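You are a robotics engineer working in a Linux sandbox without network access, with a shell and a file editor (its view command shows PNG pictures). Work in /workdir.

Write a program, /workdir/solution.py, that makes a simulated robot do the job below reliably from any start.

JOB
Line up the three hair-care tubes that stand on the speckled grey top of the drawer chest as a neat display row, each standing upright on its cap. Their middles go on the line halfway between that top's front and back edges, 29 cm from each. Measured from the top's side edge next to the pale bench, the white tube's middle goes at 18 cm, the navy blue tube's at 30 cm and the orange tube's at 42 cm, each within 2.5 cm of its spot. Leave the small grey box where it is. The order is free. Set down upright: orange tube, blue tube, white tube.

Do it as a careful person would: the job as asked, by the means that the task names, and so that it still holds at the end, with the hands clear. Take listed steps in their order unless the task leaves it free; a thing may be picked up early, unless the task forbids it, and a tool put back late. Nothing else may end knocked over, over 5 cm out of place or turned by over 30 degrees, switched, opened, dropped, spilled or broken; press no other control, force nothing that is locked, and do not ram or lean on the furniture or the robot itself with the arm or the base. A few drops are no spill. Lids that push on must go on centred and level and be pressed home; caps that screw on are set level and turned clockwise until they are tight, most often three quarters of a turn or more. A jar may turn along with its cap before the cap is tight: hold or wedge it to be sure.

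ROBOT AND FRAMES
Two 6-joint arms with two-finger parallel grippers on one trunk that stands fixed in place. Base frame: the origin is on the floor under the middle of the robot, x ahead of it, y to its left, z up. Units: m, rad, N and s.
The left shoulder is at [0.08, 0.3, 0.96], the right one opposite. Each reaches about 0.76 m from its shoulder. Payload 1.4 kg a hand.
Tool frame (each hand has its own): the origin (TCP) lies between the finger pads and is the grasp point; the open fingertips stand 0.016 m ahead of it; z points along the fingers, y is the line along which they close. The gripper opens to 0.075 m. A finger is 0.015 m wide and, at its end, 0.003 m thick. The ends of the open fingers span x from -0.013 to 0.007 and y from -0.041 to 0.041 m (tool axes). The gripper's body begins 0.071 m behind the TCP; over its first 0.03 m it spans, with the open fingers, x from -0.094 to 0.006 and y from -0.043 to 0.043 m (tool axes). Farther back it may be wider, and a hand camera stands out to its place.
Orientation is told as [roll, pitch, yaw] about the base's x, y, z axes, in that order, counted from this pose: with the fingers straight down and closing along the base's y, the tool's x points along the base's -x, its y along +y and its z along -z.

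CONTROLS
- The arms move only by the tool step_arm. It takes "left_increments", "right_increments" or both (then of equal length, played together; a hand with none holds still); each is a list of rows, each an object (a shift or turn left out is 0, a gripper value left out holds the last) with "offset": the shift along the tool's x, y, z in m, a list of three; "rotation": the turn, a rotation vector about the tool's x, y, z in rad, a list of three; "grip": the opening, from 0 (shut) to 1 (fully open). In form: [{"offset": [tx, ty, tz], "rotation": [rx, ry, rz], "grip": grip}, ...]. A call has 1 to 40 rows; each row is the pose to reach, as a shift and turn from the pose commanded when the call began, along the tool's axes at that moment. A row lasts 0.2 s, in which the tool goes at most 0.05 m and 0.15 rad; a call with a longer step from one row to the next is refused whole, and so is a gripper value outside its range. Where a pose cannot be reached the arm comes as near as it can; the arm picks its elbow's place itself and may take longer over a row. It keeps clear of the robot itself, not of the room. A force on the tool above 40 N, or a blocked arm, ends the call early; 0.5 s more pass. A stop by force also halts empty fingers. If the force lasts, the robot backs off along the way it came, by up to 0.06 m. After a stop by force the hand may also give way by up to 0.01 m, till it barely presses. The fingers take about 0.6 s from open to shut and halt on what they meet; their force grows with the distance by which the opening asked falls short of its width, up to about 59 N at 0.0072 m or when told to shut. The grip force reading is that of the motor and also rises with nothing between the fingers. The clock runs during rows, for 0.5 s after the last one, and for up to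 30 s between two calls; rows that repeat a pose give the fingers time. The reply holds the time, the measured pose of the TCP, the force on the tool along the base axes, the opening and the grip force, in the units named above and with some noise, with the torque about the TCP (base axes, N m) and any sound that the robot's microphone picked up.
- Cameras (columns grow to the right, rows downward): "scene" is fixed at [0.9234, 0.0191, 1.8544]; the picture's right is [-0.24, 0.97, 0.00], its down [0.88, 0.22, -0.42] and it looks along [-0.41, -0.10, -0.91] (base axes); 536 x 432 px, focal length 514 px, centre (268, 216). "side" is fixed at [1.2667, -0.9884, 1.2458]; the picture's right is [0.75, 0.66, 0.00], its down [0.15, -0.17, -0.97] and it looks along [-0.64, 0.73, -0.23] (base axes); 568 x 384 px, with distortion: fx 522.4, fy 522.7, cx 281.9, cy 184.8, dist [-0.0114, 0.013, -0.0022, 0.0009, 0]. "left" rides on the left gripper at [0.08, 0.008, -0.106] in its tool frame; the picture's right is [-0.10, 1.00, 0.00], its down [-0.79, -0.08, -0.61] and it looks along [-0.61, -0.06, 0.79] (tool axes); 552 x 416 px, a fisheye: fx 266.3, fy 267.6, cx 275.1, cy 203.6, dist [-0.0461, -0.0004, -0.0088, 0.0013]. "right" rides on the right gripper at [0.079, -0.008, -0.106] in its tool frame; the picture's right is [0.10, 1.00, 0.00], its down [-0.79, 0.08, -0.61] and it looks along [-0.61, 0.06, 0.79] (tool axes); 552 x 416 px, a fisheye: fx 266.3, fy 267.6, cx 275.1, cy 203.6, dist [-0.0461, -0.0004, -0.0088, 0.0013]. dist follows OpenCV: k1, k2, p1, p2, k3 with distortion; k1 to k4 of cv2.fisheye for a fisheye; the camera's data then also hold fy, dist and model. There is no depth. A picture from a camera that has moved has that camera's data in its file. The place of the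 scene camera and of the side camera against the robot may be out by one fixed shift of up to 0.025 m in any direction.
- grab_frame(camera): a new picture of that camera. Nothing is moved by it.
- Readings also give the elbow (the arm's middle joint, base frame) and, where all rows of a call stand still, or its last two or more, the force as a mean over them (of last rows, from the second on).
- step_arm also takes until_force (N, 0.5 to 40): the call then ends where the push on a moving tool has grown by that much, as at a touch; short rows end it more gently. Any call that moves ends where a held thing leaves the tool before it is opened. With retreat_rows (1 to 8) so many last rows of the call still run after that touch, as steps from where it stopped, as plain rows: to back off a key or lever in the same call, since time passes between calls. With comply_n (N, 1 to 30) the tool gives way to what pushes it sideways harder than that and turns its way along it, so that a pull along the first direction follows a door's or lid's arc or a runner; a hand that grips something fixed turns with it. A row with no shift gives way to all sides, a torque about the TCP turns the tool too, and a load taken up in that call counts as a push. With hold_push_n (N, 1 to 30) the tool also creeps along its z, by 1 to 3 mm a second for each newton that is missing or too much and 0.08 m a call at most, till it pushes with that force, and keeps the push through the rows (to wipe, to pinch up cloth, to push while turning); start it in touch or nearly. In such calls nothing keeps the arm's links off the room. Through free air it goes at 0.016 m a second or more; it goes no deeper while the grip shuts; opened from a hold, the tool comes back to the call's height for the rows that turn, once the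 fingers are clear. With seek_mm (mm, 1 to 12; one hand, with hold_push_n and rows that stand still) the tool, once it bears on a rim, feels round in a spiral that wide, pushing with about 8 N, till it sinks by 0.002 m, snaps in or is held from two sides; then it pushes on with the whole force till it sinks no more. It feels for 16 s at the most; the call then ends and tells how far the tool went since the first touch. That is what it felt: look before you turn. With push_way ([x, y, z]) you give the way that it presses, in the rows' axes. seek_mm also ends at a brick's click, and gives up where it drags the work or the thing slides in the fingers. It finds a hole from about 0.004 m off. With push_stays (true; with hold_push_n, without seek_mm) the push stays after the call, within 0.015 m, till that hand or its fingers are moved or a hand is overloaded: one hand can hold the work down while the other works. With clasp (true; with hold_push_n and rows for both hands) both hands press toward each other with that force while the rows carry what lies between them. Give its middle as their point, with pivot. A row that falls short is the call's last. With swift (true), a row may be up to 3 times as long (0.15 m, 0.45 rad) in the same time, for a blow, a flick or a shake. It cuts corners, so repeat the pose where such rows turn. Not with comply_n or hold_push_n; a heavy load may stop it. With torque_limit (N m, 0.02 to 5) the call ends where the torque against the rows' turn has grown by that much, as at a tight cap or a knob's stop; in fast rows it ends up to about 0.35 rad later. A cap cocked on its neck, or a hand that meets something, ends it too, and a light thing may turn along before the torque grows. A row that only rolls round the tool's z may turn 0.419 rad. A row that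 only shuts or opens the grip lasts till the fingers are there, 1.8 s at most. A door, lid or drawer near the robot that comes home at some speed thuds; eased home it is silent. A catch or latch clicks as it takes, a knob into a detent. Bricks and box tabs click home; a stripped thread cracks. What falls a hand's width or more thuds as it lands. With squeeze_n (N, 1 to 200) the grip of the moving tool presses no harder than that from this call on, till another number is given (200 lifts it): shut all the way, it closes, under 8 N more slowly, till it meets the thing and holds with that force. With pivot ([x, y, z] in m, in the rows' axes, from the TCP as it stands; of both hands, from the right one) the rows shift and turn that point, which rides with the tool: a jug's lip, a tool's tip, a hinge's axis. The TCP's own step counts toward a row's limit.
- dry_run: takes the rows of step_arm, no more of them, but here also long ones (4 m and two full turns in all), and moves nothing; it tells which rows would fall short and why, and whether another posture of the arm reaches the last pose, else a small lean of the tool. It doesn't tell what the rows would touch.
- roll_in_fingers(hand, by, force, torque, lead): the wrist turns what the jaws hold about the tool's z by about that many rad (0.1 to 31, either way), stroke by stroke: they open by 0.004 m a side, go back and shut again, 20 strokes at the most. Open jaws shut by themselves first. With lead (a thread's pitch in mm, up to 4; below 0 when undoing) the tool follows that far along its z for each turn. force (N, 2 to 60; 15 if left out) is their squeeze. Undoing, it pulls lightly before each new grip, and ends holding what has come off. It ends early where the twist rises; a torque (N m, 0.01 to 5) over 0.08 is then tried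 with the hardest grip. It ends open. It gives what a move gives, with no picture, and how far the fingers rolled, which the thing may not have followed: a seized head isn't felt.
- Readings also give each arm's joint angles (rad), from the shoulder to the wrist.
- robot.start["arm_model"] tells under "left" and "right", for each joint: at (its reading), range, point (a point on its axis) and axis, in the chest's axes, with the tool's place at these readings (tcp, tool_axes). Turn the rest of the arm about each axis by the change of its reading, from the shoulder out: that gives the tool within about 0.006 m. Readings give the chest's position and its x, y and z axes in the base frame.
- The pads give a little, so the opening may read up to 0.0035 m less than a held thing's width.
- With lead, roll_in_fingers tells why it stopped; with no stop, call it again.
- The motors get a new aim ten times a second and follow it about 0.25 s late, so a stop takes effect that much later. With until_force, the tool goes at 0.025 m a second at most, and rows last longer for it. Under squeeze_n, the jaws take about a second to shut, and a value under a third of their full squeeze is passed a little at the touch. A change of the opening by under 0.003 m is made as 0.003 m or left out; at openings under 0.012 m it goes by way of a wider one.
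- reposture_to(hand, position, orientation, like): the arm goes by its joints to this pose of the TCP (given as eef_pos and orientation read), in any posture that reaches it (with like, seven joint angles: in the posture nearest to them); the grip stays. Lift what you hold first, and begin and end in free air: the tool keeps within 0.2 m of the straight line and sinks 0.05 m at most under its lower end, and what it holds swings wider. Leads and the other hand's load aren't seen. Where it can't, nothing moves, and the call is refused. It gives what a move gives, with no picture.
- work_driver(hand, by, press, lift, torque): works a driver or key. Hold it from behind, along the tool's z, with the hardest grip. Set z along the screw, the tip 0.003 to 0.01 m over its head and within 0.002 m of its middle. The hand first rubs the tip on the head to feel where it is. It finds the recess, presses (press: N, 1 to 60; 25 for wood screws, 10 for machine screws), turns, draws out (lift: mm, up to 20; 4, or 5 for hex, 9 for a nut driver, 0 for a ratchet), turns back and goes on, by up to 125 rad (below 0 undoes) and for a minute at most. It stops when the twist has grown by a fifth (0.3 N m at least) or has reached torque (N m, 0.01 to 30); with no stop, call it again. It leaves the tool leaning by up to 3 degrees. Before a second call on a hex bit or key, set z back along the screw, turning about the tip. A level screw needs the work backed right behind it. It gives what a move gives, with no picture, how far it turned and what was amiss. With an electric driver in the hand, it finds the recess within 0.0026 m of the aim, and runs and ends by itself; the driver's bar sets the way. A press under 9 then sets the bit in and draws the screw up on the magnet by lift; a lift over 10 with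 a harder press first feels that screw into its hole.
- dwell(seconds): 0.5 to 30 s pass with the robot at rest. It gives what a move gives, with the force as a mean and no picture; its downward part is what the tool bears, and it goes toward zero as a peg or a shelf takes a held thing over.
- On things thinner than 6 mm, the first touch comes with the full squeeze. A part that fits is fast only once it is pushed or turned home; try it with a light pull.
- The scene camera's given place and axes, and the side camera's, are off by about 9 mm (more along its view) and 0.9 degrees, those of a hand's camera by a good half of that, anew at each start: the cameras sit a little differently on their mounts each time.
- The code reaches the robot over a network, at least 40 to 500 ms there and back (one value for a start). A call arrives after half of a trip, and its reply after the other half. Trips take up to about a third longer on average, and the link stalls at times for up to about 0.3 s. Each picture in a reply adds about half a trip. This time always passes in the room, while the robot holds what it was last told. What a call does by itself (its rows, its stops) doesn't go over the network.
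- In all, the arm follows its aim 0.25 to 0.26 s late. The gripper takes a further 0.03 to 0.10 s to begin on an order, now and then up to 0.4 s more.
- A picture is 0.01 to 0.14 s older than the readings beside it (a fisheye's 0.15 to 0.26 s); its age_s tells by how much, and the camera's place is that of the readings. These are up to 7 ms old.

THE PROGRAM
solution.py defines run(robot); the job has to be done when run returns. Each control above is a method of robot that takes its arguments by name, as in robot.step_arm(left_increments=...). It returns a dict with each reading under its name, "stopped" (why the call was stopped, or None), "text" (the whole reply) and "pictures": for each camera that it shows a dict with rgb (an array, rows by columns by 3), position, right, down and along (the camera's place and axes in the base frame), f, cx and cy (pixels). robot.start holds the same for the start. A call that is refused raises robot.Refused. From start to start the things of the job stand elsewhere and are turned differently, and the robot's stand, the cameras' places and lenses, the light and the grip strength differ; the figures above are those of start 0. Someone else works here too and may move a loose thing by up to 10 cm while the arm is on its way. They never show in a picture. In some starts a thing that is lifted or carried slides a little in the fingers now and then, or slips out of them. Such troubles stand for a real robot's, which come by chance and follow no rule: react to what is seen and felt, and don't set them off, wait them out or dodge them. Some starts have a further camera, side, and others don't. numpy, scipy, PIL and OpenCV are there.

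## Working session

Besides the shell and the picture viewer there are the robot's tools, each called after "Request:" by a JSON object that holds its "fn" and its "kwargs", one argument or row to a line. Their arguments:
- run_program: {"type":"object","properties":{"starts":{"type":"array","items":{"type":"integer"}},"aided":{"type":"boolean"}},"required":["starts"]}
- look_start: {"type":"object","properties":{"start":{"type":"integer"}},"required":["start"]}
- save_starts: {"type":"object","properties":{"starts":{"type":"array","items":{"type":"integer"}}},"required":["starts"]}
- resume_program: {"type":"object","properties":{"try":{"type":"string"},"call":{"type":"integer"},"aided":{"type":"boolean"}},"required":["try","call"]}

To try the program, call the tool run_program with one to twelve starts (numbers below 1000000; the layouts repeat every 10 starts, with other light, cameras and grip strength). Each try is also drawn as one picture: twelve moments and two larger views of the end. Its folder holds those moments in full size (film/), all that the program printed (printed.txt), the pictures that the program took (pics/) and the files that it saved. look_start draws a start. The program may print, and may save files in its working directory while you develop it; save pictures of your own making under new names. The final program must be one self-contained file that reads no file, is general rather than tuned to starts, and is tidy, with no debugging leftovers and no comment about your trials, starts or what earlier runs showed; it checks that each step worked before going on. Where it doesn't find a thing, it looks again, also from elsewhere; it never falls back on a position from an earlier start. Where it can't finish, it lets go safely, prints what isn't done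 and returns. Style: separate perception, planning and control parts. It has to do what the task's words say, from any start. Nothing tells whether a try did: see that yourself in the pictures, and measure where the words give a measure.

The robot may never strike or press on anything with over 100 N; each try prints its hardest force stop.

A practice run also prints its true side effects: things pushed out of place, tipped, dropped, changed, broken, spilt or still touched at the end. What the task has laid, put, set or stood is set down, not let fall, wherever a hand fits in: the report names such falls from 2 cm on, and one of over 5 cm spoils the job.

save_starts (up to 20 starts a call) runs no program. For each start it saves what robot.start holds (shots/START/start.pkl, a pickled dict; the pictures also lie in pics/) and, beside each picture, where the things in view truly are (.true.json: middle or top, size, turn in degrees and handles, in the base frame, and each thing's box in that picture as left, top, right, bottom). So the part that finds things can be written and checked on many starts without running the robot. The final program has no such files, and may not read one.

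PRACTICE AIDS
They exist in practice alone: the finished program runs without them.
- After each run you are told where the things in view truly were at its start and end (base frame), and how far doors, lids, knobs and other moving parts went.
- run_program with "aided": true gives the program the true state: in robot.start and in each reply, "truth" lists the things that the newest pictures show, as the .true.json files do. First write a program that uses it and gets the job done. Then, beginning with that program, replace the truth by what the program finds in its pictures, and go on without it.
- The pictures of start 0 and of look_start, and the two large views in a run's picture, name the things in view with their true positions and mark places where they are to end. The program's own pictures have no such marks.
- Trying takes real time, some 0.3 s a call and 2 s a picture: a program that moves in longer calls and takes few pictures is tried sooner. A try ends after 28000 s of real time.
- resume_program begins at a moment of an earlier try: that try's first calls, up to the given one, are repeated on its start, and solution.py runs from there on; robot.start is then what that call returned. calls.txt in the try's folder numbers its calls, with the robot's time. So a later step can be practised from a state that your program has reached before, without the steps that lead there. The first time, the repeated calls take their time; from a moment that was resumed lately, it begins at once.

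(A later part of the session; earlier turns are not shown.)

```bash
cd /workdir; sed -n 800,1160p solution.py
```

```text
        outward = unit((point[3] - self.base) * [1, 1, 0])
        chain = np.array([[(p - self.base) @ outward, p[2]] for p in (*point[1:4], centre)])
        links = np.diff(chain, axis=0)
        self.shoulder, self.lengths = chain[0], np.linalg.norm(links, axis=1)
        self.wrist = tool.inverse().apply(centre)
        ranges = np.array(model["range"])[joints]
        bends = wrapped(np.diff(np.r_[0.0, np.arctan2(links[:, 0], links[:, 1])]))
        pitch_ranges = ranges[1:4] + (bends - np.array(model["at"])[joints][1:4])[:, None]
        self.ranges = np.vstack([pitch_ranges, ranges[4:] - ranges[4:].mean(1, keepdims=True)])
        self.rest = stance(self.base + [0.27, 0.0, TRAVEL_HEIGHT], 0.0)

    def solve(self, stances, load=()):
        """The balls that fill forearm, hand and load, and the slack left in reach and joints (m)."""
        tool = pose_of(stances)
        centre = tool.place + tool.axes @ self.wrist
        reach = (centre - self.base) * [1, 1, 0]
        outward = unit(reach)
        across = np.cross(UP, outward)
        fingers = tool.axes[..., 2]
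        last = np.arctan2((fingers * outward).sum(-1), fingers[..., 2]) % (2 * np.pi)
        upper, fore, short = self.lengths
        far = np.linalg.norm(reach, axis=-1) - short * np.sin(last) - self.shoulder[0]
        high = centre[..., 2] - short * np.cos(last) - self.shoulder[1]
        span = np.hypot(far, high)
        first = np.arctan2(far, high) - np.arccos(np.clip((upper**2 + span**2 - fore**2) / (2 * upper * span), -1, 1))
        second = np.arctan2(far - upper * np.sin(first), high - upper * np.cos(first))
        unrolled = np.cross(across, np.sin(last)[..., None] * outward + np.cos(last)[..., None] * UP)
        angles = np.stack([first, second - first, last - second, np.arcsin(np.clip((fingers * across).sum(-1), -1, 1)),
                           np.arccos(np.clip((tool.axes[..., 0] * unrolled).sum(-1), -1, 1))], -1)
        play = np.minimum(angles - self.ranges[:, 0], self.ranges[:, 1] - angles).min(-1)
        back = fore * np.array([0.0, 0.25, 0.5])
        out = (self.shoulder[0] + far)[..., None] - back * np.sin(second)[..., None]
        height = (self.shoulder[1] + high)[..., None] - back * np.cos(second)[..., None]
        forearm = self.base + out[..., None] * outward[..., None, :] + height[..., None] * UP
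        borne = np.vstack([HAND_BALLS, *load])
        hand = tool.place[..., None, :] + borne[:, :3] @ np.swapaxes(tool.axes, -1, -2)
        balls = Balls(np.concatenate([forearm, hand], -2), np.r_[[FOREARM_RADIUS] * 3, borne[:, 3]])
        return balls, np.minimum(upper + fore - span, 0.35 * play)

    def polar(self, places):
        """The distance and the bearing of places from the arm's base."""
        reach = places[..., :2] - self.base[:2]
        return np.linalg.norm(reach, axis=-1), bearing(reach)

    def ascent(self, low):
        """Two stances that lead up to the travel height. Few stances are in reach there, so the hand turns early."""
        radius, radial = self.polar(low)
        askew = wrapped(low[..., 3] - radial)
        place = self.base + np.minimum(radius, TRAVEL_RADIUS)[..., None] * direction(radial) + TRAVEL_HEIGHT * UP
        high = stance(place, low[..., 3] - askew + np.clip(askew, -TRAVEL_ASKEW, TRAVEL_ASKEW))
        return low + (high - low) * [0.2, 0.2, 0.2, 0.6, 0.6], high

    def overlook(self, place):
        """A stance near rest, still above all things, from which the hand's camera sees the top round a place."""
        return stance(self.rest[:3] - 0.045 * UP, bearing(place - self.rest[:3]), np.radians(45))

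    def low_grips(self, spots, along, sense, slant):
        """Stances across tubes that lie at spots (x, y, yaw), this far toward the crimp and heading either way."""
        place = spots * [1, 1, 0] + along * direction(spots[..., 2]) + (TOP_HEIGHT + LOW_GRIP) * UP
        radial = self.polar(place)[1]
        return stance(place, radial + wrapped(spots[..., 2] + sense - radial), slant)

    def raising(self, spots, outward, turning):
        """Paths that swing lying tubes up onto their caps, while the hand moves outward and turns to face away."""
        first = self.low_grips(spots, 0.0, 0.0, SLANT - LYING[0].tilt)
        radial = self.polar(first)[1]
        place = first[..., :3] + outward * direction(radial) + (GRIP_HEIGHT - LOW_GRIP) * UP
        last = stance(place, first[..., 3] + turning * (radial - first[..., 3]))
        return np.array([first, first + (last - first) * [0.5, 0.5, 0.85, 0.5, 0.5], last])


@dataclass(frozen=True)
class Balls:
    """Sets of balls that all have the same radii."""
    centres: np.ndarray
    radii: np.ndarray

    def clearance(self, posts):
        """The least gap to upright posts (x, y, radius, top), for each set."""
        gap = np.full(self.centres.shape[:-1], np.inf)
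        for x, y, radius, top in posts:
            beside = np.hypot(self.centres[..., 0] - x, self.centres[..., 1] - y) - radius
            above = self.centres[..., 2] - top
            gap = np.minimum(gap, np.where(above > 0, np.hypot(np.maximum(beside, 0), above), beside))
        return (gap - self.radii).min(-1)


def posts_of(name, pose):
    """A thing as upright posts that enclose it."""
    if name not in MAKES:
        tops, radii = pose.apply([(x * BOX_SIZE[0], 0, BOX_SIZE[2]) for x in (-0.25, 0.25)]), [0.65 * BOX_SIZE[1]] * 2
    elif is_standing(pose):
        wing, length = MAKES[name].crimp / 2 - 0.012, MAKES[name].length
        tops, radii = pose.apply([(x, 0, length) for x in (-wing, 0, wing)]), [0.012, CAP_RADIUS, 0.012]
    else:
        balls = balls_of(name, pose)
        tops, radii = balls[:, :3] + CAP_RADIUS * UP, balls[:, 3]
    return np.c_[tops[:, :2], radii, tops[:, 2]]


def balls_of(name, pose):
    """A tube as balls (x, y, z, radius) along its axis."""
    heights = np.linspace(0.018, MAKES[name].length - 0.024, 5)
    return np.c_[pose.apply(heights[:, None] * UP), MAKES[name].section(heights)[0]]


def strain(gap, slack):
    """The cost of passing things closely or of working at the end of the arm's range."""
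    cost = 4 * np.maximum(0, 0.04 / np.maximum(gap, 0.003) - 1)**1.5 + 8 * np.maximum(0, 1 - slack / 0.035)**2
    return np.where((gap < 0.003) | (slack < 0.004), np.inf, cost)


@dataclass(frozen=True)
class Move:
    """One hand grips a tube at the first of three stances and takes it along them, low over the top."""
    name: str
    side: str
    start: Pose
    path: np.ndarray
    cost: float

    @property
    def is_drag(self):
        return is_low(self.path).all()

    def waypoints(self):
        """The path beyond its start, in short stages."""
        for start, end in zip(self.path, self.path[1:]):
            count = int(np.linalg.norm((end - start) * [1, 1, 1, 0.12, 0.12]) / 0.07) + 1
            yield from np.linspace(start, end, count + 1)[1:]

    def tube_at(self, point):
        return pose_of(point) @ pose_of(self.path[0]).inverse() @ self.start

    def outcome(self, layout):
        return layout.with_thing(self.name, self.tube_at(self.path[-1]))


def total_cost(moves):
    return sum(move.cost for move in moves)


def cheapest(moves):
    return min((move for move in moves if move and move.cost < np.inf), key=lambda move: move.cost, default=None)


def outcome(layout, moves):
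    for move in moves:
        layout = move.outcome(layout)
    return layout


def open_places(layout, spacing=0.05):
    """A grid of places well inside the top, from the robot's edge to just beyond the row."""
    grid = np.mgrid[-TOP_DEPTH / 2 + 0.065:0.05:spacing, -TOP_WIDTH / 2 + 0.06:TOP_WIDTH / 2 - 0.055:spacing]
    places = np.c_[grid.reshape(2, -1).T, np.zeros(grid[0].size)]
    facing = 1 if layout.top.axes[0, 0] > 0 else -1
    return layout.top.apply(places * [facing, 1, 1])


def edge_cost(layout, places):
    return 40 * np.maximum(0.0, 0.1 - layout.inset(places))


class Handling:
    """Rates and picks the ways in which one arm can handle one tube among the other things."""

    def __init__(self, arms, side, layout, name):
        self.arm, self.side, self.layout, self.name = arms[side], side, layout, name
        self.tube = layout.things[name]
        robot = [(*self.arm.base[:2], 0.06, TOP_HEIGHT + 0.1)]
        robot += [(*arm.rest[:2] - [0.06, 0], 0.08, TOP_HEIGHT + 0.6) for arm in arms.values() if arm is not self.arm]
        self.posts = np.vstack([robot, *(posts_of(*item) for item in layout.without(name).things.items())])
        balls = balls_of(name, self.tube)
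        self.load = Balls(balls[:, :3], balls[:, 3])
        self.leeway = max(0.0, 0.02 - self.load.clearance(self.posts))

    def lane(self, grips, back=None):
        """Balls and slack of the open hand between grips, their stand-offs and the travel height."""
        tool = backed_off(pose_of(grips), stand_off(grips) if back is None else back)
        off = stance(tool.place, grips[..., 3], grips[..., 4])
        way = [grips, off, *self.arm.ascent(off)]
        return self.arm.solve(np.concatenate(np.linspace(way[:-1], way[1:], 4, axis=1)))

    def leg(self, starts, ends, held):
        """Balls and slack of the arm and its tube on straight legs between stances."""
        return self.arm.solve(np.linspace(starts, ends, 10), balls_of(self.name, held))

    def strain(self, balls, slack, leeway=0.0):
        return strain((balls.clearance(self.posts) + leeway).min(0), slack.min(0))

    def leg_costs(self, starts, ends, held):
        """A tube that starts close to a neighbour has leeway until it has moved off."""
        balls, slack = self.leg(starts, ends, held)
        moved = np.linalg.norm(balls.centres[..., -len(self.load.radii):, :] - self.load.centres, axis=-1).mean(-1)
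        way = ends - starts
        length = 3 * np.linalg.norm(way[..., :2], axis=-1) + 0.3 * np.abs(way[..., 3])
        return self.strain(balls, slack, self.leeway * np.maximum(0, 1 - moved / 0.1)) / 2 + length

    def path_costs(self, paths, held):
        return MOVE_COST + (self.strain(*self.lane(paths[::2])) + self.leg_costs(paths[:-1], paths[1:], held)).sum(0)

    def best_grips(self, foot):
        """Up to three grips on a tube that stands at a place, and their costs."""
        grips = stance(foot + GRIP_HEIGHT * UP, HEADINGS)
        costs = self.strain(*self.lane(grips)) + (HEADINGS - self.arm.polar(foot)[1])**2
        order = [k for k in np.argsort(costs)[:3] if np.isfinite(costs[k])]
        return grips[order], costs[order]

    def room_behind(self, grip):
        """How far a hand that lets go best backs off before it rises."""
        backs = np.linspace(stand_off(grip), FINGERS_CLEAR, 7)
        gaps = self.lane(np.tile(grip, (len(backs), 1)), backs)[0].clearance(self.posts)
        return backs[np.minimum(gaps.min(0), backs - FINGERS_CLEAR).round(3).argmax()]

    def carry(self, end, heading=None):
        """The cheapest move of the standing tube to a place, straight or round one corner; None if it has none."""
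        start, best = self.tube.place, None
        takes, leaves = self.best_grips(start), self.best_grips(end)
        if heading is not None:
            takes = stance(start + GRIP_HEIGHT * UP, [heading]), np.zeros(1)
        if not len(takes[0]) or not len(leaves[0]):
            return None
        held = pose_of(takes[0][0]).inverse() @ self.tube
        for places in (start + end)[None] / 2, open_places(self.layout):
            headings = self.arm.polar(places)[1] + np.radians([-32, -16, 0, 16, 32])[:, None]
            corners = stance(places + GRIP_HEIGHT * UP, headings).reshape(-1, 5)
            firsts, lasts = (costs[:, None] + self.leg_costs(grips[:, None], corners, held)
                             for grips, costs in (takes, leaves))
            costs = MOVE_COST + firsts.min(0) + lasts.min(0)
            k = costs.argmin()
            path = np.array([takes[0][firsts[:, k].argmin()], corners[k], leaves[0][lasts[:, k].argmin()]])
            best = cheapest([best, Move(self.name, self.side, self.tube, path, float(costs[k]))])
            if best and best.cost < MOVE_COST + takes[1][0] + leaves[1][0] + 3 * flat_distance(start, end) + 0.4:
                break
        return best

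    def raisings(self, spots):
        """For spots (x, y, yaw) where the tube may lie, the best paths that stand it up, and their costs."""
        paths = np.stack([self.arm.raising(spots, *way) for way in itertools.product((0, 0.06), (0.4, 0.7))], 1)
        held = pose_of(stance(LOW_GRIP * UP, 0.0, SLANT - LYING[0].tilt)).inverse() @ LYING[0]
        costs = self.path_costs(paths, held) + edge_cost(self.layout, paths[-1, ..., :3])
        return paths[:, costs.argmin(0), np.arange(len(spots))], costs.min(0)

    def drags(self, start, spots, spot_costs):
        """For each grip on the tube that lies at start, the best drags to one of the spots, turning early or late."""
        for grip in itertools.product((-0.06, -0.02, 0.03), (0.0, np.pi), np.radians([0, 15, 30, 45])):
            first, lasts = self.arm.low_grips(start, *grip), self.arm.low_grips(spots, *grip)
            if self.strain(*self.lane(first)) == np.inf:
                continue
            for shifted, turned in (0.5, 0.5), (0.7, 0.1), (0.15, 0.7):
                middles = first + (lasts - first) * [shifted, shifted, 0, turned, 0]
                paths = np.array(np.broadcast_arrays(first, middles, lasts))
                costs = self.path_costs(paths, pose_of(first).inverse() @ self.tube) + spot_costs
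                yield Move(self.name, self.side, self.tube, paths[:, costs.argmin()], float(costs.min()))


class Planner:
    """Puts moves together into plans."""

    def __init__(self, arms):
        self.arms = arms

    def handling(self, layout, move):
        return Handling(self.arms, move.side, layout, move.name)

    def handlings(self, layout, name):
        return [Handling(self.arms, side, layout, name) for side in self.arms]

    def move_to(self, layout, name, end):
        return cheapest(handling.carry(end) for handling in self.handlings(layout, name))

    def in_order(self, layout, names, known=None):
        """Straight to their spots: as many of the named tubes as can go there, in the cheapest order."""
        plans, known = [[]], {} if known is None else known
        for name in names:
            key = (name, frozenset(names))
            if key not in known:
                known[key] = self.move_to(layout, name, layout.spot(name))
            if known[key]:
                rest = [other for other in names if other != name]
                plans.append([known[key]] + self.in_order(known[key].outcome(layout), rest, known))
        return min(plans, key=lambda moves: (-len(moves), total_cost(moves)))

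    def raising(self, layout, name):
        """The move that stands a lying tube up where it is, or None."""
        tube, moves = layout.things[name], []
        for handling in self.handlings(layout, name):
            paths, costs = handling.raisings(spot_of(tube)[None])
            moves.append(Move(name, handling.side, tube, paths[:, 0], float(costs[0])))
        return cheapest(moves)

    def rescue(self, layout, names):
        """The moves that stand the named lying tube up, after a drag to a better spot if that pays."""
        name, = names
        handlings, places = self.handlings(layout, name), open_places(layout, 0.035)
        spots, costs = [], []
        for handling in handlings:
            radius, radial = handling.arm.polar(places)
            spots.append(np.vstack([np.c_[places[:, :2], radial + askew][radius < 0.5]
                                    for askew in np.radians([-102, -90, -78, 78, 90, 102])]))
            costs.append(handling.raisings(spots[-1])[1])
        spots, costs = np.vstack(spots), np.concatenate(costs)
        spots, costs = spots[costs < np.inf], costs[costs < np.inf]
        drags = (drag for handling in handlings for drag in handling.drags(spot_of(layout.things[name]), spots, costs))
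        first = cheapest([self.raising(layout, name), *(drags if len(spots) else [])])
        if first is None or not first.is_drag:
            return [first] if first else []
        second = self.raising(first.outcome(layout), name)
        return [replace(first, cost=first.cost - second.cost), second] if second else []

    def swept(self, layout, moves):
        """The balls that the arm and its tube pass through in these moves."""
        for move in moves:
            handling = self.handling(layout, move)
            yield handling.lane(move.path[::2])[0]
            yield handling.leg(move.path[:-1], move.path[1:], pose_of(move.path[0]).inverse() @ move.start)[0]

    def with_parking(self, layout, parked, between):
        """Plans that park one tube out of the way of some moves, make those, and bring it to its spot last."""
        swept, after = list(self.swept(layout, between)), outcome(layout, between)
        tube, spot = layout.things[parked], layout.spot(parked)
        options = []
        for place in open_places(layout):
            post = (*place[:2], 0.033, TOP_HEIGHT + MAKES[parked].length)
            gap = min((balls.clearance([post]).min() for balls in swept), default=np.inf)
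            lanes = [min((cost for handling in self.handlings(state, parked) for cost in handling.best_grips(place)[1]),
                         default=np.inf) for state in (layout, after)]
            extra = float(strain(gap, np.inf) + edge_cost(layout, place))
            detour = flat_distance(tube.place, place) + flat_distance(place, spot)
            if np.isfinite(extra + sum(lanes)) and flat_distance(tube.place, place) > 0.04:
                options.append((extra + sum(lanes) + 3 * detour, extra, place))
        for _, extra, place in sorted(options, key=lambda option: option[0])[:8]:
            aside = self.move_to(layout, parked, place)
            back = aside and self.move_to(aside.outcome(after), parked, spot)
            if back:
                yield [replace(aside, cost=aside.cost + extra), *between, back]

    def best_plan(self, layout, names, planning):
        """The best plan for the named tubes, with one standing tube parked out of the way if that helps."""
        def rank(moves):
            return len(set(names) - {move.name for move in moves}), total_cost(moves)

        plans = [planning(layout, names)]
        if rank(plans[0]) > (0, (len(plans[0]) + 1) * (MOVE_COST + 1)):
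            for parked in sorted(layout.seen.intersection(layout.standing_tubes())):
                between = planning(layout.without(parked), [name for name in names if name != parked])
                if (between or parked in names) and all(move.cost < MARGINAL_COST for move in between):
                    plans.extend(self.with_parking(layout, parked, between))
        return min(plans, key=rank)

    def next_move(self, layout, names):
        """The next move for the named tubes, or None. A fallen tube is stood up as soon as it can be."""
        standing = [name for name in names if name in layout.standing_tubes()]
        tasks = [([name], self.rescue) for name in names if name not in standing] + [(standing, self.in_order)]
        for task in tasks:
            moves = self.best_plan(layout, *task)
            if moves:
                return moves[0]
        return None
```

```bash
cd /workdir; sed -n 1160,1530p solution.py
```

```text
# ----------------------------------------------------------------------------------------------------------
# Control
# ----------------------------------------------------------------------------------------------------------

MAX_ROWS = 40
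SQUEEZE = 25.0
OPEN_WIDTH, HELD_WIDTH = 0.075, (0.025, 0.069)
LAST_LOOK = 0.045           # short of the grip: the fingertips cannot touch the tube yet
GOOD_MISS = 0.015
MAX_SCENE_SHIFT = 0.075
HEIGHT_ERROR = (-0.035, 0.065)      # between a tube's sighted and true height: the arm sags more than it reads
MAX_ROUNDS, MAX_MOVES_PER_TUBE = 30, 9

# Leads are a shift and a turn in the arm's upright plane: outward, to the left, up.
FREE_LEAD = np.array([0.0, 0.0, 0.008, 0.0, 0.0, 0.0])
LOAD_LEAD = np.array([0.006, 0.0, 0.024, 0.0, -0.06, 0.0])
MAX_LEAD = np.array([0.04, 0.03, 0.06, 0.15, 0.18, 0.15])
IN_PLANE = np.array([1.0, 0.0, 1.0, 0.0, 1.0, 0.0])

# How far a tube may be from its guessed pose: a shift and a turn, each ahead, to the left and along the tube.
DOUBT_FROM_SCENE = (0.02, 0.02, 0.015, 0.05, 0.03, 0.1)
DOUBT_NEARER = (0.007, 0.007, 0.007, 0.05, 0.03, 0.08)
DOUBT_GRIPPED = (0.005, 0.004, 0.005, 0.05, 0.03, 0.35)
DOUBT_CARRIED = (0.001, 0.001, 0.01, 0.02, 0.08, 0.1)
MAX_RIGHTING = 0.14         # of a tube that has tipped in the fingers: more would bring the camera down on the top


class Setback(Exception):
    """A step did not work out; the hand is cleared, and the job goes on from a fresh look."""


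def line(first, last, step):
    """Poses that lead straight from one pose to another, by at most a step each."""
    angle = np.linalg.norm(turn_vector(last.axes @ first.axes.T))
    count = int(max(np.linalg.norm(last.place - first.place) / step, angle / min(4 * step, 0.14))) + 1
    return [first.toward(last, (k + 1) / count) for k in range(count - 1)] + [last]


class Hand:
    """One arm's motion. Its aim leads the wanted pose by as much as the soft joints give way."""

    def __init__(self, robot, side, arm):
        self.robot, self.side, self.arm = robot, side, arm
        self.read(robot.start)
        self.aim = self.want = self.pose
        self.lead = FREE_LEAD
        self.way_out = self.pose.shifted(0.06 * UP)
        self.unloaded_lead = None

    def read(self, reply):
        self.pose, self.width = tool_pose(reply, self.side), reply[f"{self.side}_width"]
        self.fell_short = "out of reach" in reply["text"]

    @property
    def holds(self):
        return HELD_WIDTH[0] < self.width < HELD_WIDTH[1]

    @property
    def is_open(self):
        return self.width > OPEN_WIDTH - 0.002

    def plane(self, place):
        return about_z(bearing(place - self.arm.base))

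    def error(self):
        """What is missing to the wanted pose, as a lead."""
        missing = [self.want.place - self.pose.place, turn_vector(self.want.axes @ self.pose.axes.T)]
        return (missing @ self.plane(self.want.place)).ravel()

    def trim(self, gain):
        if not self.fell_short:
            self.lead = np.clip(self.lead + gain * self.error(), -MAX_LEAD, MAX_LEAD)

    def play(self, aims, grips=(), **options):
        """Sends aims as the rows of one call. Where a row falls short, the aim has only gone as far as the hand."""
        steps = [self.aim.inverse() @ aim for aim in aims]
        rows = [{"offset": step.place.tolist(), "rotation": turn_vector(step.axes).tolist()} for step in steps]
        for row, grip in zip(rows, grips):
            row["grip"] = float(grip)
        ahead = self.pose.inverse() @ self.aim
        try:
            reply = self.robot.step_arm(**{f"{self.side}_increments": rows}, **options)
        except self.robot.Refused as refusal:
            raise Setback(f"a move of the {self.side} hand was refused: {refusal}") from refusal
        self.read(reply)
        self.aim = self.pose @ ahead if self.fell_short else aims[-1]
        if reply["stopped"]:
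            self.give_up(f"was stopped: {reply['stopped']}")

    def give_up(self, reason):
        """The commanded pose is no longer known, so the aim starts anew from where the hand is."""
        self.aim = self.want = self.pose
        self.lead = FREE_LEAD
        raise Setback(f"the {self.side} hand {reason}")

    def glide(self, want, step):
        """Moves to a pose on a straight line, by at most a step in each row, or as near to it as the arm can."""
        plane = self.plane(want.place)
        last = Pose(want.place + plane @ self.lead[:3], turn(plane @ self.lead[3:]) @ want.axes)
        for _ in line(self.aim, last, step):
            self.play(line(self.aim, last, step)[:MAX_ROWS])
            if self.aim is last:
                break
        self.want = want
        error = self.error()
        if np.linalg.norm(error[:3]) > 0.05 or np.linalg.norm(error[3:]) > 0.25:
            self.give_up("did not get where it was sent")

    def settle(self, within):
        """Trims the lead until the hand is where it is wanted."""
        for _ in range(3):
            error = self.error()
            if self.fell_short or np.linalg.norm(error[:3]) < within and np.linalg.norm(error[3:]) < 8 * within:
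                return
            self.trim(0.8)
            self.glide(self.want, step=0.01)

    def travel(self, goal):
        """Moves to a stance through free air. Ending far off there means that the aim was not the commanded pose."""
        self.lead, want = FREE_LEAD, pose_of(goal)
        self.glide(want, step=0.035)
        if np.linalg.norm(self.error()[:3]) > 0.016:
            self.aim = self.pose
            self.glide(want, step=0.02)

    def shut(self):
        self.play([self.aim], [0.0], squeeze_n=SQUEEZE)

    def open(self):
        """Opens gently; if that call ends early, all at once."""
        ramp = np.linspace(np.clip(self.width / OPEN_WIDTH, 0, 1), 1, 4)
        for grips in ramp, [1.0], [1.0]:
            if not self.is_open:
                self.play([self.aim] * len(grips), grips)
        if not self.is_open:
            raise Setback(f"the {self.side} hand did not open")

    def take_up_load(self):
        self.unloaded_lead, self.lead = self.lead, LOAD_LEAD

    def let_go(self):
        """Lowers what the hand has lifted onto the top, lets the top take its weight, and opens."""
        unloaded_lead, self.unloaded_lead = self.unloaded_lead, None
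        if unloaded_lead is not None and self.holds:
            self.settle(0.004)
            self.glide(self.want.shifted(-(LIFT + 0.003) * UP), step=0.007)
            self.lead = unloaded_lead * IN_PLANE + self.lead * (1 - IN_PLANE)
            self.glide(self.want, step=0.007)
        self.open()

    def clear(self):
        """Lets go, backs off and rises above all things."""
        self.let_go()
        if self.way_out:
            self.glide(self.way_out, step=0.016)
            self.way_out = None
        if self.want.place[2] < TRAVEL_HEIGHT - 0.02:
            middle, high = self.arm.ascent(stance_of(self.want))
            self.glide(pose_of(middle), step=0.025)
            self.travel(high)

    @property
    def rests(self):
        return np.allclose(stance_of(self.want), self.arm.rest)

    def rest(self):
        if not self.rests:
            self.travel(self.arm.rest)


def grip_pose(move, tube, back):
    """The tool's pose this far short of a move's grip, made true to the place and axis of the tube as sighted."""
    lean = turn(swing(move.start.axes[:, 2], tube.axes[:, 2]))
    grip = backed_off(pose_of(move.path[0]), back)
    return Pose(tube.place + lean @ (grip.place - move.start.place), lean @ grip.axes)


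class Job:
    def __init__(self, robot):
        arms = {side: Arm(robot.start, side) for side in SIDES}
        self.hands = {side: Hand(robot, side, arm) for side, arm in arms.items()}
        self.planner, self.eyes = Planner(arms), Eyes(robot)
        self.layout = None
        self.moves_made = Counter()

    def rest_hands(self):
        for hand in self.hands.values():
            hand.rest()

    def look(self):
        """Renews the layout. A tube not seen standing is looked for with the hands at rest, then with their cameras."""
        if self.layout is None:
            self.rest_hands()
            self.layout = self.eyes.find_top()
        if self.layout is None:
            raise Setback("the top's edges do not show")
        self.layout = self.eyes.survey(self.layout)
        if self.layout.seen.intersection(self.layout.standing_tubes()) != MAKES.keys():
            self.rest_hands()
            self.layout = self.eyes.survey(self.layout)
        for hand in self.hands.values():
            if not self.layout.seen >= MAKES.keys():
                hand.travel(hand.arm.overlook(self.layout.top.place))
                self.layout = self.eyes.fill_in(self.layout, hand.side)
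                hand.rest()

    def check_unmoved(self, held=None):
        fresh = self.eyes.survey(self.layout, held, quick=True)
        for name in fresh.seen:
            known = self.layout.things.get(name)
            if known is None or flat_distance(fresh.things[name].place, known.place) > 0.02:
                self.layout = fresh
                raise Setback(f"the {name} is not where it was")

    def sight(self, hand, name, guess, doubt):
        """Where a tube is in the terms of a hand's own readings, from that hand's camera."""
        picture, hand.pose = self.eyes.close_up(hand.side, name, self.layout.top, hand.is_open)
        match = (picture.fit_either_face if doubt is DOUBT_FROM_SCENE else picture.fit)(guess, doubt)
        if match.likeness < 0.72:
            raise Setback(f"the {name} is not in front of the {hand.side} hand")
        return match.pose

    def approach(self, hand, move):
        """Brings the open hand down to the stand-off of a move's grip, and gives the tube as sighted from there."""
        behind = grip_pose(move, move.start, stand_off(move.path[0]))
        middle, high = hand.arm.ascent(stance_of(behind))
        hand.travel(high)
        self.check_unmoved()
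        hand.glide(pose_of(middle), step=0.025)
        hand.glide(behind, step=0.025)
        self.check_unmoved(held=None if is_standing(move.start) else move.name)
        tube = self.sight(hand, move.name, move.start, DOUBT_FROM_SCENE)
        if not HEIGHT_ERROR[0] < levelled(tube).place[2] - move.start.place[2] < HEIGHT_ERROR[1]:
            raise Setback(f"what the {hand.side} hand sees as the {move.name} does not rest on the top")
        return tube

    def register(self, move, tube):
        """Shifts the layout to where the hand's camera shows a standing tube, and plans its move anew for that."""
        shift = (levelled(tube).place - move.start.place) * [1, 1, 0]
        if np.linalg.norm((self.eyes.scene_shift + shift)[:2]) > MAX_SCENE_SHIFT:
            raise Setback(f"the cameras disagree about the {move.name}")
        self.layout = self.eyes.register(self.layout, shift)
        handling = self.planner.handling(self.layout, move)
        fresh = handling.carry(move.tube_at(move.path[-1]).place + shift, heading=move.path[0, 3])
        if fresh is None:
            raise Setback(f"the {move.name} has no clear way from here")
        return fresh

    def take(self, hand, move, tube):
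        """Closes in on a tube and grips it, lining up anew at each stage. A drag's grip can hide the tube."""
        for back in LAST_LOOK, 0.0:
            hand.way_out = grip_pose(move, tube, stand_off(move.path[0]))
            hand.glide(grip_pose(move, tube, back), step=0.014)
            if not move.is_drag:
                hand.trim(0.4 * IN_PLANE)
                tube = self.sight(hand, move.name, levelled(tube), DOUBT_NEARER)
                hand.glide(grip_pose(move, tube, back), step=0.01)
            hand.settle(0.004)
        hand.shut()
        if not hand.holds:
            raise Setback(f"the fingers missed the {move.name}")
        return tube

    def seat(self, hand, name, first):
        """How a tube sits in the fingers now, given how it sat at first. Its twist does not matter."""
        seen = self.sight(hand, name, hand.pose @ first, DOUBT_CARRIED)
        seen = hand.pose.inverse() @ seen
        tipped = np.clip(swing(first.axes[:, 2], seen.axes[:, 2]), -MAX_RIGHTING, MAX_RIGHTING)
        return Pose(seen.place, turn(tipped) @ first.axes)

    def bring(self, hand, move, point, start, seat):
        """Takes the gripped tube to a point of the move's path, counted from a start in the hand's own terms."""
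        planned = move.tube_at(point)
        self.layout = self.layout.with_thing(move.name, planned)
        tube = Pose(start.place + planned.place - move.start.place, planned.axes @ move.start.axes.T @ start.axes)
        hand.glide(tube @ seat.inverse(), step=0.011)
        if not hand.holds:
            raise Setback(f"the {move.name} slipped out")

    def carry(self, hand, move, tube):
        """Lifts the gripped tube and carries it low along the move's path, allowing for slides in the fingers."""
        tube = self.sight(hand, move.name, levelled(tube), DOUBT_GRIPPED)
        seat = first = hand.pose.inverse() @ tube
        lifted, width = tube.shifted(LIFT * UP), hand.width
        hand.take_up_load()
        self.bring(hand, move, move.path[0], lifted, seat)
        if hand.error()[2] > LIFT / 3:
            hand.settle(0.005)
        for point in move.waypoints():
            self.check_unmoved(held=move.name)
            if abs(hand.width - width) > 0.001:
                seat, width = self.seat(hand, move.name, first), hand.width
            self.bring(hand, move, point, lifted, seat)
            hand.trim(0.6 * IN_PLANE)
        self.bring(hand, move, move.path[-1], lifted, self.seat(hand, move.name, first))

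    def drag(self, hand, move, tube):
        """Slides the gripped, lying tube along the move's path without lifting it."""
        seat = hand.want.inverse() @ tube
        for point in move.waypoints():
            self.check_unmoved(held=move.name)
            self.bring(hand, move, point, tube, seat)

    def make(self, move):
        """Makes a move. Wherever it ends, the tube is set down there and the hand is cleared."""
        hand = self.hands[move.side]
        tube = self.approach(hand, move)
        if is_standing(move.start):
            move = self.register(move, tube)
        tube = self.take(hand, move, tube)
        try:
            (self.drag if move.is_drag else self.carry)(hand, move, tube)
        finally:
            room = self.planner.handling(self.layout, move).room_behind(stance_of(hand.want))
            hand.way_out = backed_off(hand.want, room)
        hand.clear()

    def is_due(self, name):
        placed = name in self.layout.standing_tubes() and self.layout.miss(name) < GOOD_MISS
        return name in self.layout.seen and not placed and self.moves_made[name] < MAX_MOVES_PER_TUBE

    def step(self):
        """Makes the next move, if any is left to make."""
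        for hand in self.hands.values():
            hand.clear()
        self.look()
        move = self.planner.next_move(self.layout, list(filter(self.is_due, MAKES)))
        if move is None:
            was_resting = all(hand.rests for hand in self.hands.values())
            self.rest_hands()
            return not was_resting
        for side, hand in self.hands.items():
            if side != move.side:
                hand.rest()
        self.moves_made[move.name] += 1
        self.make(move)
        return True

    def report(self):
        for name in MAKES:
            if self.layout is None or name not in self.layout.seen:
                print(f"Not done: the {name} was not found.")
            elif name not in self.layout.standing_tubes():
                print(f"Not done: the {name} is not standing.")
            else:
                miss = self.layout.miss(name)
                verdict = "Done" if miss < TOLERANCE else "Not done"
                print(f"{verdict}: the {name} stands {1000 * miss:.0f} mm from its spot.")

    def do(self):
        for _ in range(MAX_ROUNDS):
            try:
                if not self.step():
                    break
            except Setback as setback:
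                print(f"Setback: {setback}.")
        for hand in self.hands.values():
            with suppress(Setback):
                hand.clear()
        self.report()


def run(robot):
    Job(robot).do()
```

```bash
cd /workdir; for f in dev/stub.py dev/stub_topple.py dev/stub_side.py dev/stub_faults.py dev/t_fill.py; do echo "=== $f"; cat $f; done; echo; wc -l dev/aid.py dev/faults.py
```

```text
=== dev/stub.py
import sys
sys.path.insert(0,'/workdir/dev')
import core as S, aid
def run(robot):
    rec=aid.Recorder(S,robot); aid.spy(S,rec)
    try: S.run(rec)
    finally: rec.save()
=== dev/stub_topple.py
import sys,os
sys.path.insert(0,'/workdir/dev')
import core as S, aid, faults
PLAN=eval(open('/workdir/dev/plan.txt').read())
def run(robot):
    rec=aid.Recorder(S,robot); 
    T={t['name']:t for t in robot.start['truth']}
    key=round(T['orange conditioner tube']['centre'][1]*1e3),round(T['orange conditioner tube']['centre'][0]*1e3)
    k=[(-18,500),(-94,500),(134,550),(-30,431),(-38,500),(20,432),(-30,455),(130,500),(-87,500),(12,550)].index(key)
    print(PLAN[k]); faults.inject(S,rec,*PLAN[k]); aid.spy(S,rec)
    try: S.run(rec)
    finally: rec.save()
=== dev/stub_side.py
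import sys
sys.path.insert(0,'/workdir/dev')
import core as S, aid
def run(robot):
    find=S.TopFinder.find
    S.TopFinder.find=lambda self: None if self.view.size[0]==robot.start['pictures']['scene']['rgb'].shape[1] else find(self)
    rec=aid.Recorder(S,robot); aid.spy(S,rec)
    try: S.run(rec)
    finally: rec.save(); S.TopFinder.find=find
=== dev/stub_faults.py
import sys,os
sys.path.insert(0,'/workdir/dev')
import core as S, aid, faults
PLAN={0:('drop',2),1:('stop',2),2:('moved_other',2),3:('drop',1),4:('moved',1),5:('moved_late',1),6:('stop',2),7:('hide_white',1),8:('hide_navy',1),9:('hide_orange',1)}
def run(robot):
    rec=aid.Recorder(S,robot); 
    T={t['name']:t for t in robot.start['truth']}
    key=round(T['orange conditioner tube']['centre'][1]*1e3),round(T['orange conditioner tube']['centre'][0]*1e3)
    k=[(-18,500),(-94,500),(134,550),(-30,431),(-38,500),(20,432),(-30,455),(130,500),(-87,500),(12,550)].index(key)
    print(PLAN[k]); faults.inject(S,rec,*PLAN[k]); aid.spy(S,rec)
    try: S.run(rec)
    finally: rec.save()
=== dev/t_fill.py
from data import *
import json,re,aid,pickle
def pic(f):
    j=json.load(open(f[:-4]+'.json')); return dict(j,rgb=np.array(Image.open(f))[...,:3])
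for d,mx in (('009_start20',2),('018_start37',1),('018_start39',1),('025_start24',4),('025_start26',2)):
    d='../runs/'+d; L=pickle.load(open(d+'/log.pkl','rb')); files=sorted(f for f in glob.glob(d+'/pics/*.png') if '/000_' not in f)
    grabs=[e for e in L if e['call']=='grab_frame']; assert len(grabs)==len(files),(len(grabs),len(files))
    T={}; top=None; k=0
    for e in L:
        T.update(aid.true_tubes(S,e['truth']))
        for t in e['truth']:
            if 'supply chest worktop' in t['name']: top=S.Pose(np.array(t['top']),np.eye(3))
        if e['call']=='grab_frame' and 'fill_in' in e['tags'] and k<mx:
            k+=1; f=files[[g['n'] for g in grabs].index(e['n'])]; v=S.View(pic(f)); search=S.TopSearch(v,top); o=f[8:]
            for n in S.MAKES:
                model=S.MODELS[n]; ms=[search.anywhere(search.matcher(n,p),model,p,t) for p,t in model.postures]
                o+=f"\n    {n[0]} true{np.round((T[n].place-top.place)*1e3).astype(int)}{'' if S.is_standing(T[n]) else 'L'} "+' '.join(f"[{'S' if S.is_standing(m.pose) else 'L'} q{m.likeness:.2f} s{m.score:.0f} d{S.flat_distance(m.pose.place,T[n].place)*1e3:.0f}]" for m in ms)
                ms=[m for m in ms if m.likeness>0.66]
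                if ms: search.paint_out(n,max(ms,key=lambda m:m.score).pose)
            print(o)

  88 dev/aid.py
  57 dev/faults.py
 145 total
```

```bash
cd /workdir; cat dev/faults.py; cat dev/plan.txt; echo; cat dev/aid.py; cat dev/summ.py
```

```text
"""Development only: faults made by the test harness, to exercise the program's recovery."""
import sys,numpy as np
from dataclasses import replace
def stack():
    fr=sys._getframe(1); out=[]
    while fr: out.append(fr.f_code.co_name); fr=fr.f_back
    return out
def inject(S,rec,kind,nth=3):
    state={'n':0}
    real=rec.__getattr__('step_arm')
    if kind in('drop','stop'):
        def step_arm(**kw):
            key=next(k for k in kw if 'increments' in k); rows=kw[key]
            if 'bring' in stack() and len(rows)>=4:
                state['n']+=1
                if state['n']==nth:
                    rec.text.append('## FAULT '+kind); rows=[dict(r) for r in rows]
                    if kind=='drop': rows[1]['grip']=1.0; r=real(**{key:rows[:3]})
                    else: r=real(**{key:rows[:2]})
                    return dict(r,stopped='made up by the harness')
            return real(**kw)
        rec.step_arm=step_arm
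    if kind.startswith('topple'):
        phi=np.radians(float(kind.split('_')[1]))
        def step_arm(**kw):
            key=next(k for k in kw if 'increments' in k); rows=kw[key]; side=key.split('_')[0]
            if 'bring' in stack() and len(rows)>=4:
                state['n']+=1
                if state['n']==nth:
                    rec.text.append('## FAULT '+kind); P=S.tool_pose(rec.last,side); h=S.stance_of(P)[3]
                    ax=np.cross(S.UP,S.direction(h+phi)); foot=P.place-.09*S.UP; rows=[]
                    for a in np.linspace(0,.42,6)[1:]:
                        R=S.turn(ax*a); d=P.inverse()@S.Pose(foot+R@(P.place-foot),R@P.axes); rows.append({'offset':d.place.tolist(),'rotation':S.turn_vector(d.axes).tolist()})
                    rows+=[dict(rows[-1],grip=1.0)]*3
                    return dict(real(**{key:rows}),stopped='made up by the harness')
            return real(**kw)
        rec.step_arm=step_arm
    if kind in('moved','moved_late','moved_other'):
        f=S.Eyes.survey
        def survey(self,layout,hidden=None,quick=False):
            r=f(self,layout,hidden,quick); st=stack()
            if kind=='moved' and 'look' in st and state['n']<1 or kind=='moved_late' and state['n']<3:
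                state['n']+=1; rec.text.append('## FAULT '+kind)
                return replace(r,things={n:p.shifted(np.array([.02,.07,0]) if n in S.MAKES else 0) for n,p in r.things.items()})
            if kind=='moved_other' and hidden:
                state['n']+=1
                if state['n']==nth:
                    rec.text.append('## FAULT '+kind); n=next(n for n in r.seen if n in S.MAKES)
                    return r.with_thing(n,r.things[n].shifted([.03,0,0]))
            return r
        S.Eyes.survey=survey
    if kind.startswith('hide'):
        f=S.Eyes.survey; name=kind.split('_')[1]+' tube'
        def survey(self,layout,hidden=None,quick=False):
            r=f(self,layout,hidden,quick); old={name:layout.things[name]} if name in layout.things else {}
            return S.Layout(r.top,{**{n:p for n,p in r.things.items() if n!=name},**old},r.seen-{name})
        S.Eyes.survey=survey
{0:('topple_90',5),1:('topple_0',6),2:('topple_-90',1),3:('topple_0',1),4:('topple_180',5),5:('topple_0',1),6:('topple_90',1),7:('topple_0',1),8:('topple_-60',4),9:('topple_120',5)}

"""Development only: a recorder around the robot, and eyes that read the truth."""
import pickle, sys, numpy as np
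LIDS={'orange':'conditioner flip lid','navy':'hair mask flip lid','white':'scalp cream flip lid'}
def true_tubes(S,things):
    by={t['name']:t for t in things}; out={}
    for t in things:
        if t['name'].endswith('tube'):
            n=t['name'].split()[0]; lid=by.get(LIDS[n]); c=np.array(t['centre']); half=S.MAKES[n+' tube'].length/2+.0035
            if lid is None: z=S.UP; x=S.direction(np.radians(t['yaw']))
            else: z=S.unit(c-np.array(lid['centre'])); x=np.array(lid['axis'])
            if t['tilt']==0: z=S.UP
            x=S.unit(x-z*(x@z))
            out[n+' tube']=S.Pose(c-z*(half+.0005),np.c_[x,np.cross(z,x),z])
    return out
class Recorder:
    def __init__(self,S,robot,verbose=True):
        self.S,self.robot,self.start,self.Refused=S,robot,robot.start,robot.Refused
        self.last=robot.start; self.truth=robot.start.get('truth'); self.log=[]; self.n=0; self.seen={}; self.verbose=verbose; self.text=[]; self.said=set()
        S.print=lambda *a: self.say(*a)
    def say(self,*a):
        t=' '.join(map(str,a)); self.text.append('## '+t)
        if t.startswith('Done'): return
        if t not in self.said: print(t); self.said.add(t)
    def __getattr__(self,name):
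        f=getattr(self.robot,name)
        def call(**kw):
            r=f(**kw); self.n+=1
            fr=sys._getframe(1); tags=[]
            while fr and len(tags)<8:
                tags.append(fr.f_code.co_name); fr=fr.f_back
            tags=[t for t in tags if t not in ('play','g','glide','do','run','<module>','call','<lambda>','<listcomp>','main','_run_code','_run_module_as_main')][:3]
            if r.get('truth'): self.truth=r['truth']
            if name!='grab_frame': self.last=r
            self.log.append(dict(n=self.n,call=name,tags=tags,kw={k:v for k,v in kw.items() if 'increments' not in k},
                 side=next((k.split('_')[0] for k in kw if 'increments' in k),None),
                 reading={k:v for k,v in self.last.items() if k not in ('pictures','truth','text','arm_model')},truth=self.truth,
                 pics={c:{k:v for k,v in p.items() if k!='rgb'} for c,p in r.get('pictures',{}).items()}))
            if self.verbose:
                e=self.log[-1]; s=f"{self.n:3d} {self.last['clock']:6.1f} {'<'.join(tags):28s}"
                if e['side']:
                    h=e['side']; s+=f" {h[0]} {np.round(r[h+'_eef_pos'],3)} {np.round(np.degrees(r[h+'_orientation'])).astype(int)} w{r[h+'_width']*1e3:.1f} f{r[h+'_grasp_force']:.0f}"
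                else: s+=' '+str(kw.get('camera',''))
                if r.get('stopped'): s+=' STOP '+str(r['stopped'])
                if 'sound' in r['text'] or 'heard' in r['text']: s+=' '+' '.join(l for l in r['text'].split('\n') if 'sound' in l or 'heard' in l)
                odd=[l for l in r['text'].split('\n') if name!='grab_frame' and not l.startswith(('left_','right_','clock','chest','truth')) and 'joints allow' not in l and 'heard' not in l and l.strip()]
                if odd: s+=' TEXT '+' / '.join(odd)[:260]
                if self.truth:
                    for n,t in true_tubes(self.S,self.truth).items():
                        v=np.r_[np.round((t.place-[0,0,.87])*1e3),round(np.degrees(t.tilt)),[round(np.degrees(self.S.bearing(t.axes[:,2])))]*(t.tilt>.35)].astype(int)
                        if n not in self.seen or v.tolist()!=self.seen[n].tolist(): s+=f' | {n[0]} {v.tolist()}'
                        self.seen[n]=v
                    for t in self.truth:
                        if 'box' in t['name'] and 'hair' in t['name']:
                            if self.seen.get('box')!=t['centre']: s+=f" | box {t['centre']}"
                            self.seen['box']=t['centre']
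                self.text.append(s)
            return r
        return call
    def save(self):
        pickle.dump(self.log,open('log.pkl','wb')); open('trace.txt','w').write('\n'.join(self.text)+'\n')
class TrueEyes:
    def __init__(self,S,rec): self.S,self.rec=S,rec; self.top=None; self.tubes={}
    def survey(self,hands):
        S=self.S; self.rec.grab_frame(camera='scene'); cl=[]
        for t in self.rec.truth:
            if 'worktop' in t['name'] and 'supply chest' in t['name']: self.top=S.Pose(np.array(t['top']),np.eye(3))
            elif 'hair balm box' in t['name']: cl.append((*t['centre'][:2],.039,.998))
        self.tubes.update(true_tubes(S,self.rec.truth))
        return S.Layout(self.top,dict(self.tubes),np.array(cl).reshape(-1,4))
    def sight(self,hand,name,guess,held=False):
        self.rec.grab_frame(camera=hand.side)
        return true_tubes(self.S,self.rec.truth).get(name)
def spy(S,rec):
    """Notes what the program believes beside the trace."""
    def wrap(cls,name,note):
        f=getattr(cls,name)
        def g(self,*a,**k):
            r=f(self,*a,**k); rec.text.append('   '+note(self,r,*a,**k)); return r
        setattr(cls,name,g)
    mm=lambda v:np.round(np.array(v)*1e3).astype(int).tolist()
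    wrap(S.Eyes,'survey',lambda s,r,*a,**k:'saw '+' '.join(f"{n[0]}{mm(p.place[:2]-r.top.place[:2])}{'' if n in r.seen else '?'}{'' if S.is_standing(p) else 'L'}" for n,p in r.things.items())+f' top{mm(r.top.place[:2])}')
    wrap(S.CloseFit,'fit',lambda s,r,g,*a:f"fit q{r.likeness:.2f} foot{mm(r.pose.place-[0,0,.87])} d{mm(r.pose.place-g.place)} {'lean%s'%np.degrees(r.pose.axes[:2,2]).round(1).tolist() if S.is_standing(r.pose) else 'yaw%.0f tilt%.0f'%(np.degrees(S.bearing(r.pose.axes[:,2])),np.degrees(r.pose.tilt))}")
    wrap(S.Job,'sight',lambda s,r,h,*a:f"in hand {mm((r.apply([0,0,.09])-h.pose.place)@S.about_z(S.stance_of(h.pose)[3]))} lead{mm(h.lead)}")
    f0=S.Hand.glide
    def glide(self,want,step):
        before=self.pose; f0(self,want,step); rec.log[-1]['hand']=dict(before=(before.place,before.axes),want=(want.place,want.axes),lead=self.lead.copy(),error=self.error(),base=self.arm.base,holds=self.holds)
    S.Hand.glide=glide
    wrap(S.Planner,'next_move',lambda s,r,*a:'plan '+(f"{r.name} {r.side} {(r.path*[1e3,1e3,1e3,57.3,57.3]).round().astype(int).tolist()} {r.cost:.1f}" if r else 'none'))
import sys,glob,pickle,numpy as np
sys.path.insert(0,'/workdir/dev')
import core as S, aid
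from events import hp
for d in sorted(sum((glob.glob(a) for a in sys.argv[1:]),[]),key=lambda d:int(d.split('start')[1])):
    L=pickle.load(open(d+'/log.pkl','rb')); T={}; top=None; tilt={}; drops=[]; lifts=[]; prev=None; brush=[]
    for e in L:
        new=aid.true_tubes(S,e['truth']); old=dict(T); T.update(new)
        for t in e['truth']:
            if 'supply chest worktop' in t['name']: top=np.array(t['top'])
        for n,t in new.items():
            tilt[n]=max(tilt.get(n,0),np.degrees(t.tilt))
            near=[h for h in S.SIDES if np.linalg.norm(hp(e['reading'],h).place-t.apply([0,0,.09]))<.04]
            held=near and e['reading'][near[0]+'_width']<.07
            if 'open' in e['tags'][:2] and near: drops.append(f"{(old[n].place[2]-.87)*1e3:.0f}/{np.degrees(old[n].tilt):.0f}")
            elif held and 'bring' in e['tags']: lifts.append((t.place[2]-.87)*1e3)
            elif not held and n in old and (np.linalg.norm(t.place-old[n].place)>.002 or t.tilt>.02): brush.append(f"{e['n']}:{n[0]}{np.linalg.norm(t.place-old[n].place)*1e3:.0f}mm{np.degrees(t.tilt):.0f}deg")
    miss=[round(1e3*S.flat_distance(T[n].place,top+[0,.3-S.SPOT_FROM_BENCH_EDGE[n],0])) for n in S.MAKES]
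    print(d[5:],'miss',miss,'maxtilt',[round(tilt[n]) for n in S.MAKES],'release z/tilt',' '.join(drops),'lift',np.percentile(lifts,[0,50,100]).round().astype(int),brush or '')
```

```bash
cd /workdir; sed "s/^PLAN=.*/PLAN={0:('topple_90',5),1:('moved',1),2:('moved_other',2),3:('drop',1),4:('none',1),5:('moved_late',1),6:('topple_90',1),7:('hide_white',1),8:('hide_navy',1),9:('hide_orange',1)}/" dev/stub_faults.py > dev/stub_mix.py; cat dev/stub_mix.py | head -5; cp dev/stub_mix.py solution.py
```

```text
import sys,os
sys.path.insert(0,'/workdir/dev')
import core as S, aid, faults
PLAN={0:('topple_90',5),1:('moved',1),2:('moved_other',2),3:('drop',1),4:('none',1),5:('moved_late',1),6:('topple_90',1),7:('hide_white',1),8:('hide_navy',1),9:('hide_orange',1)}
def run(robot):
```

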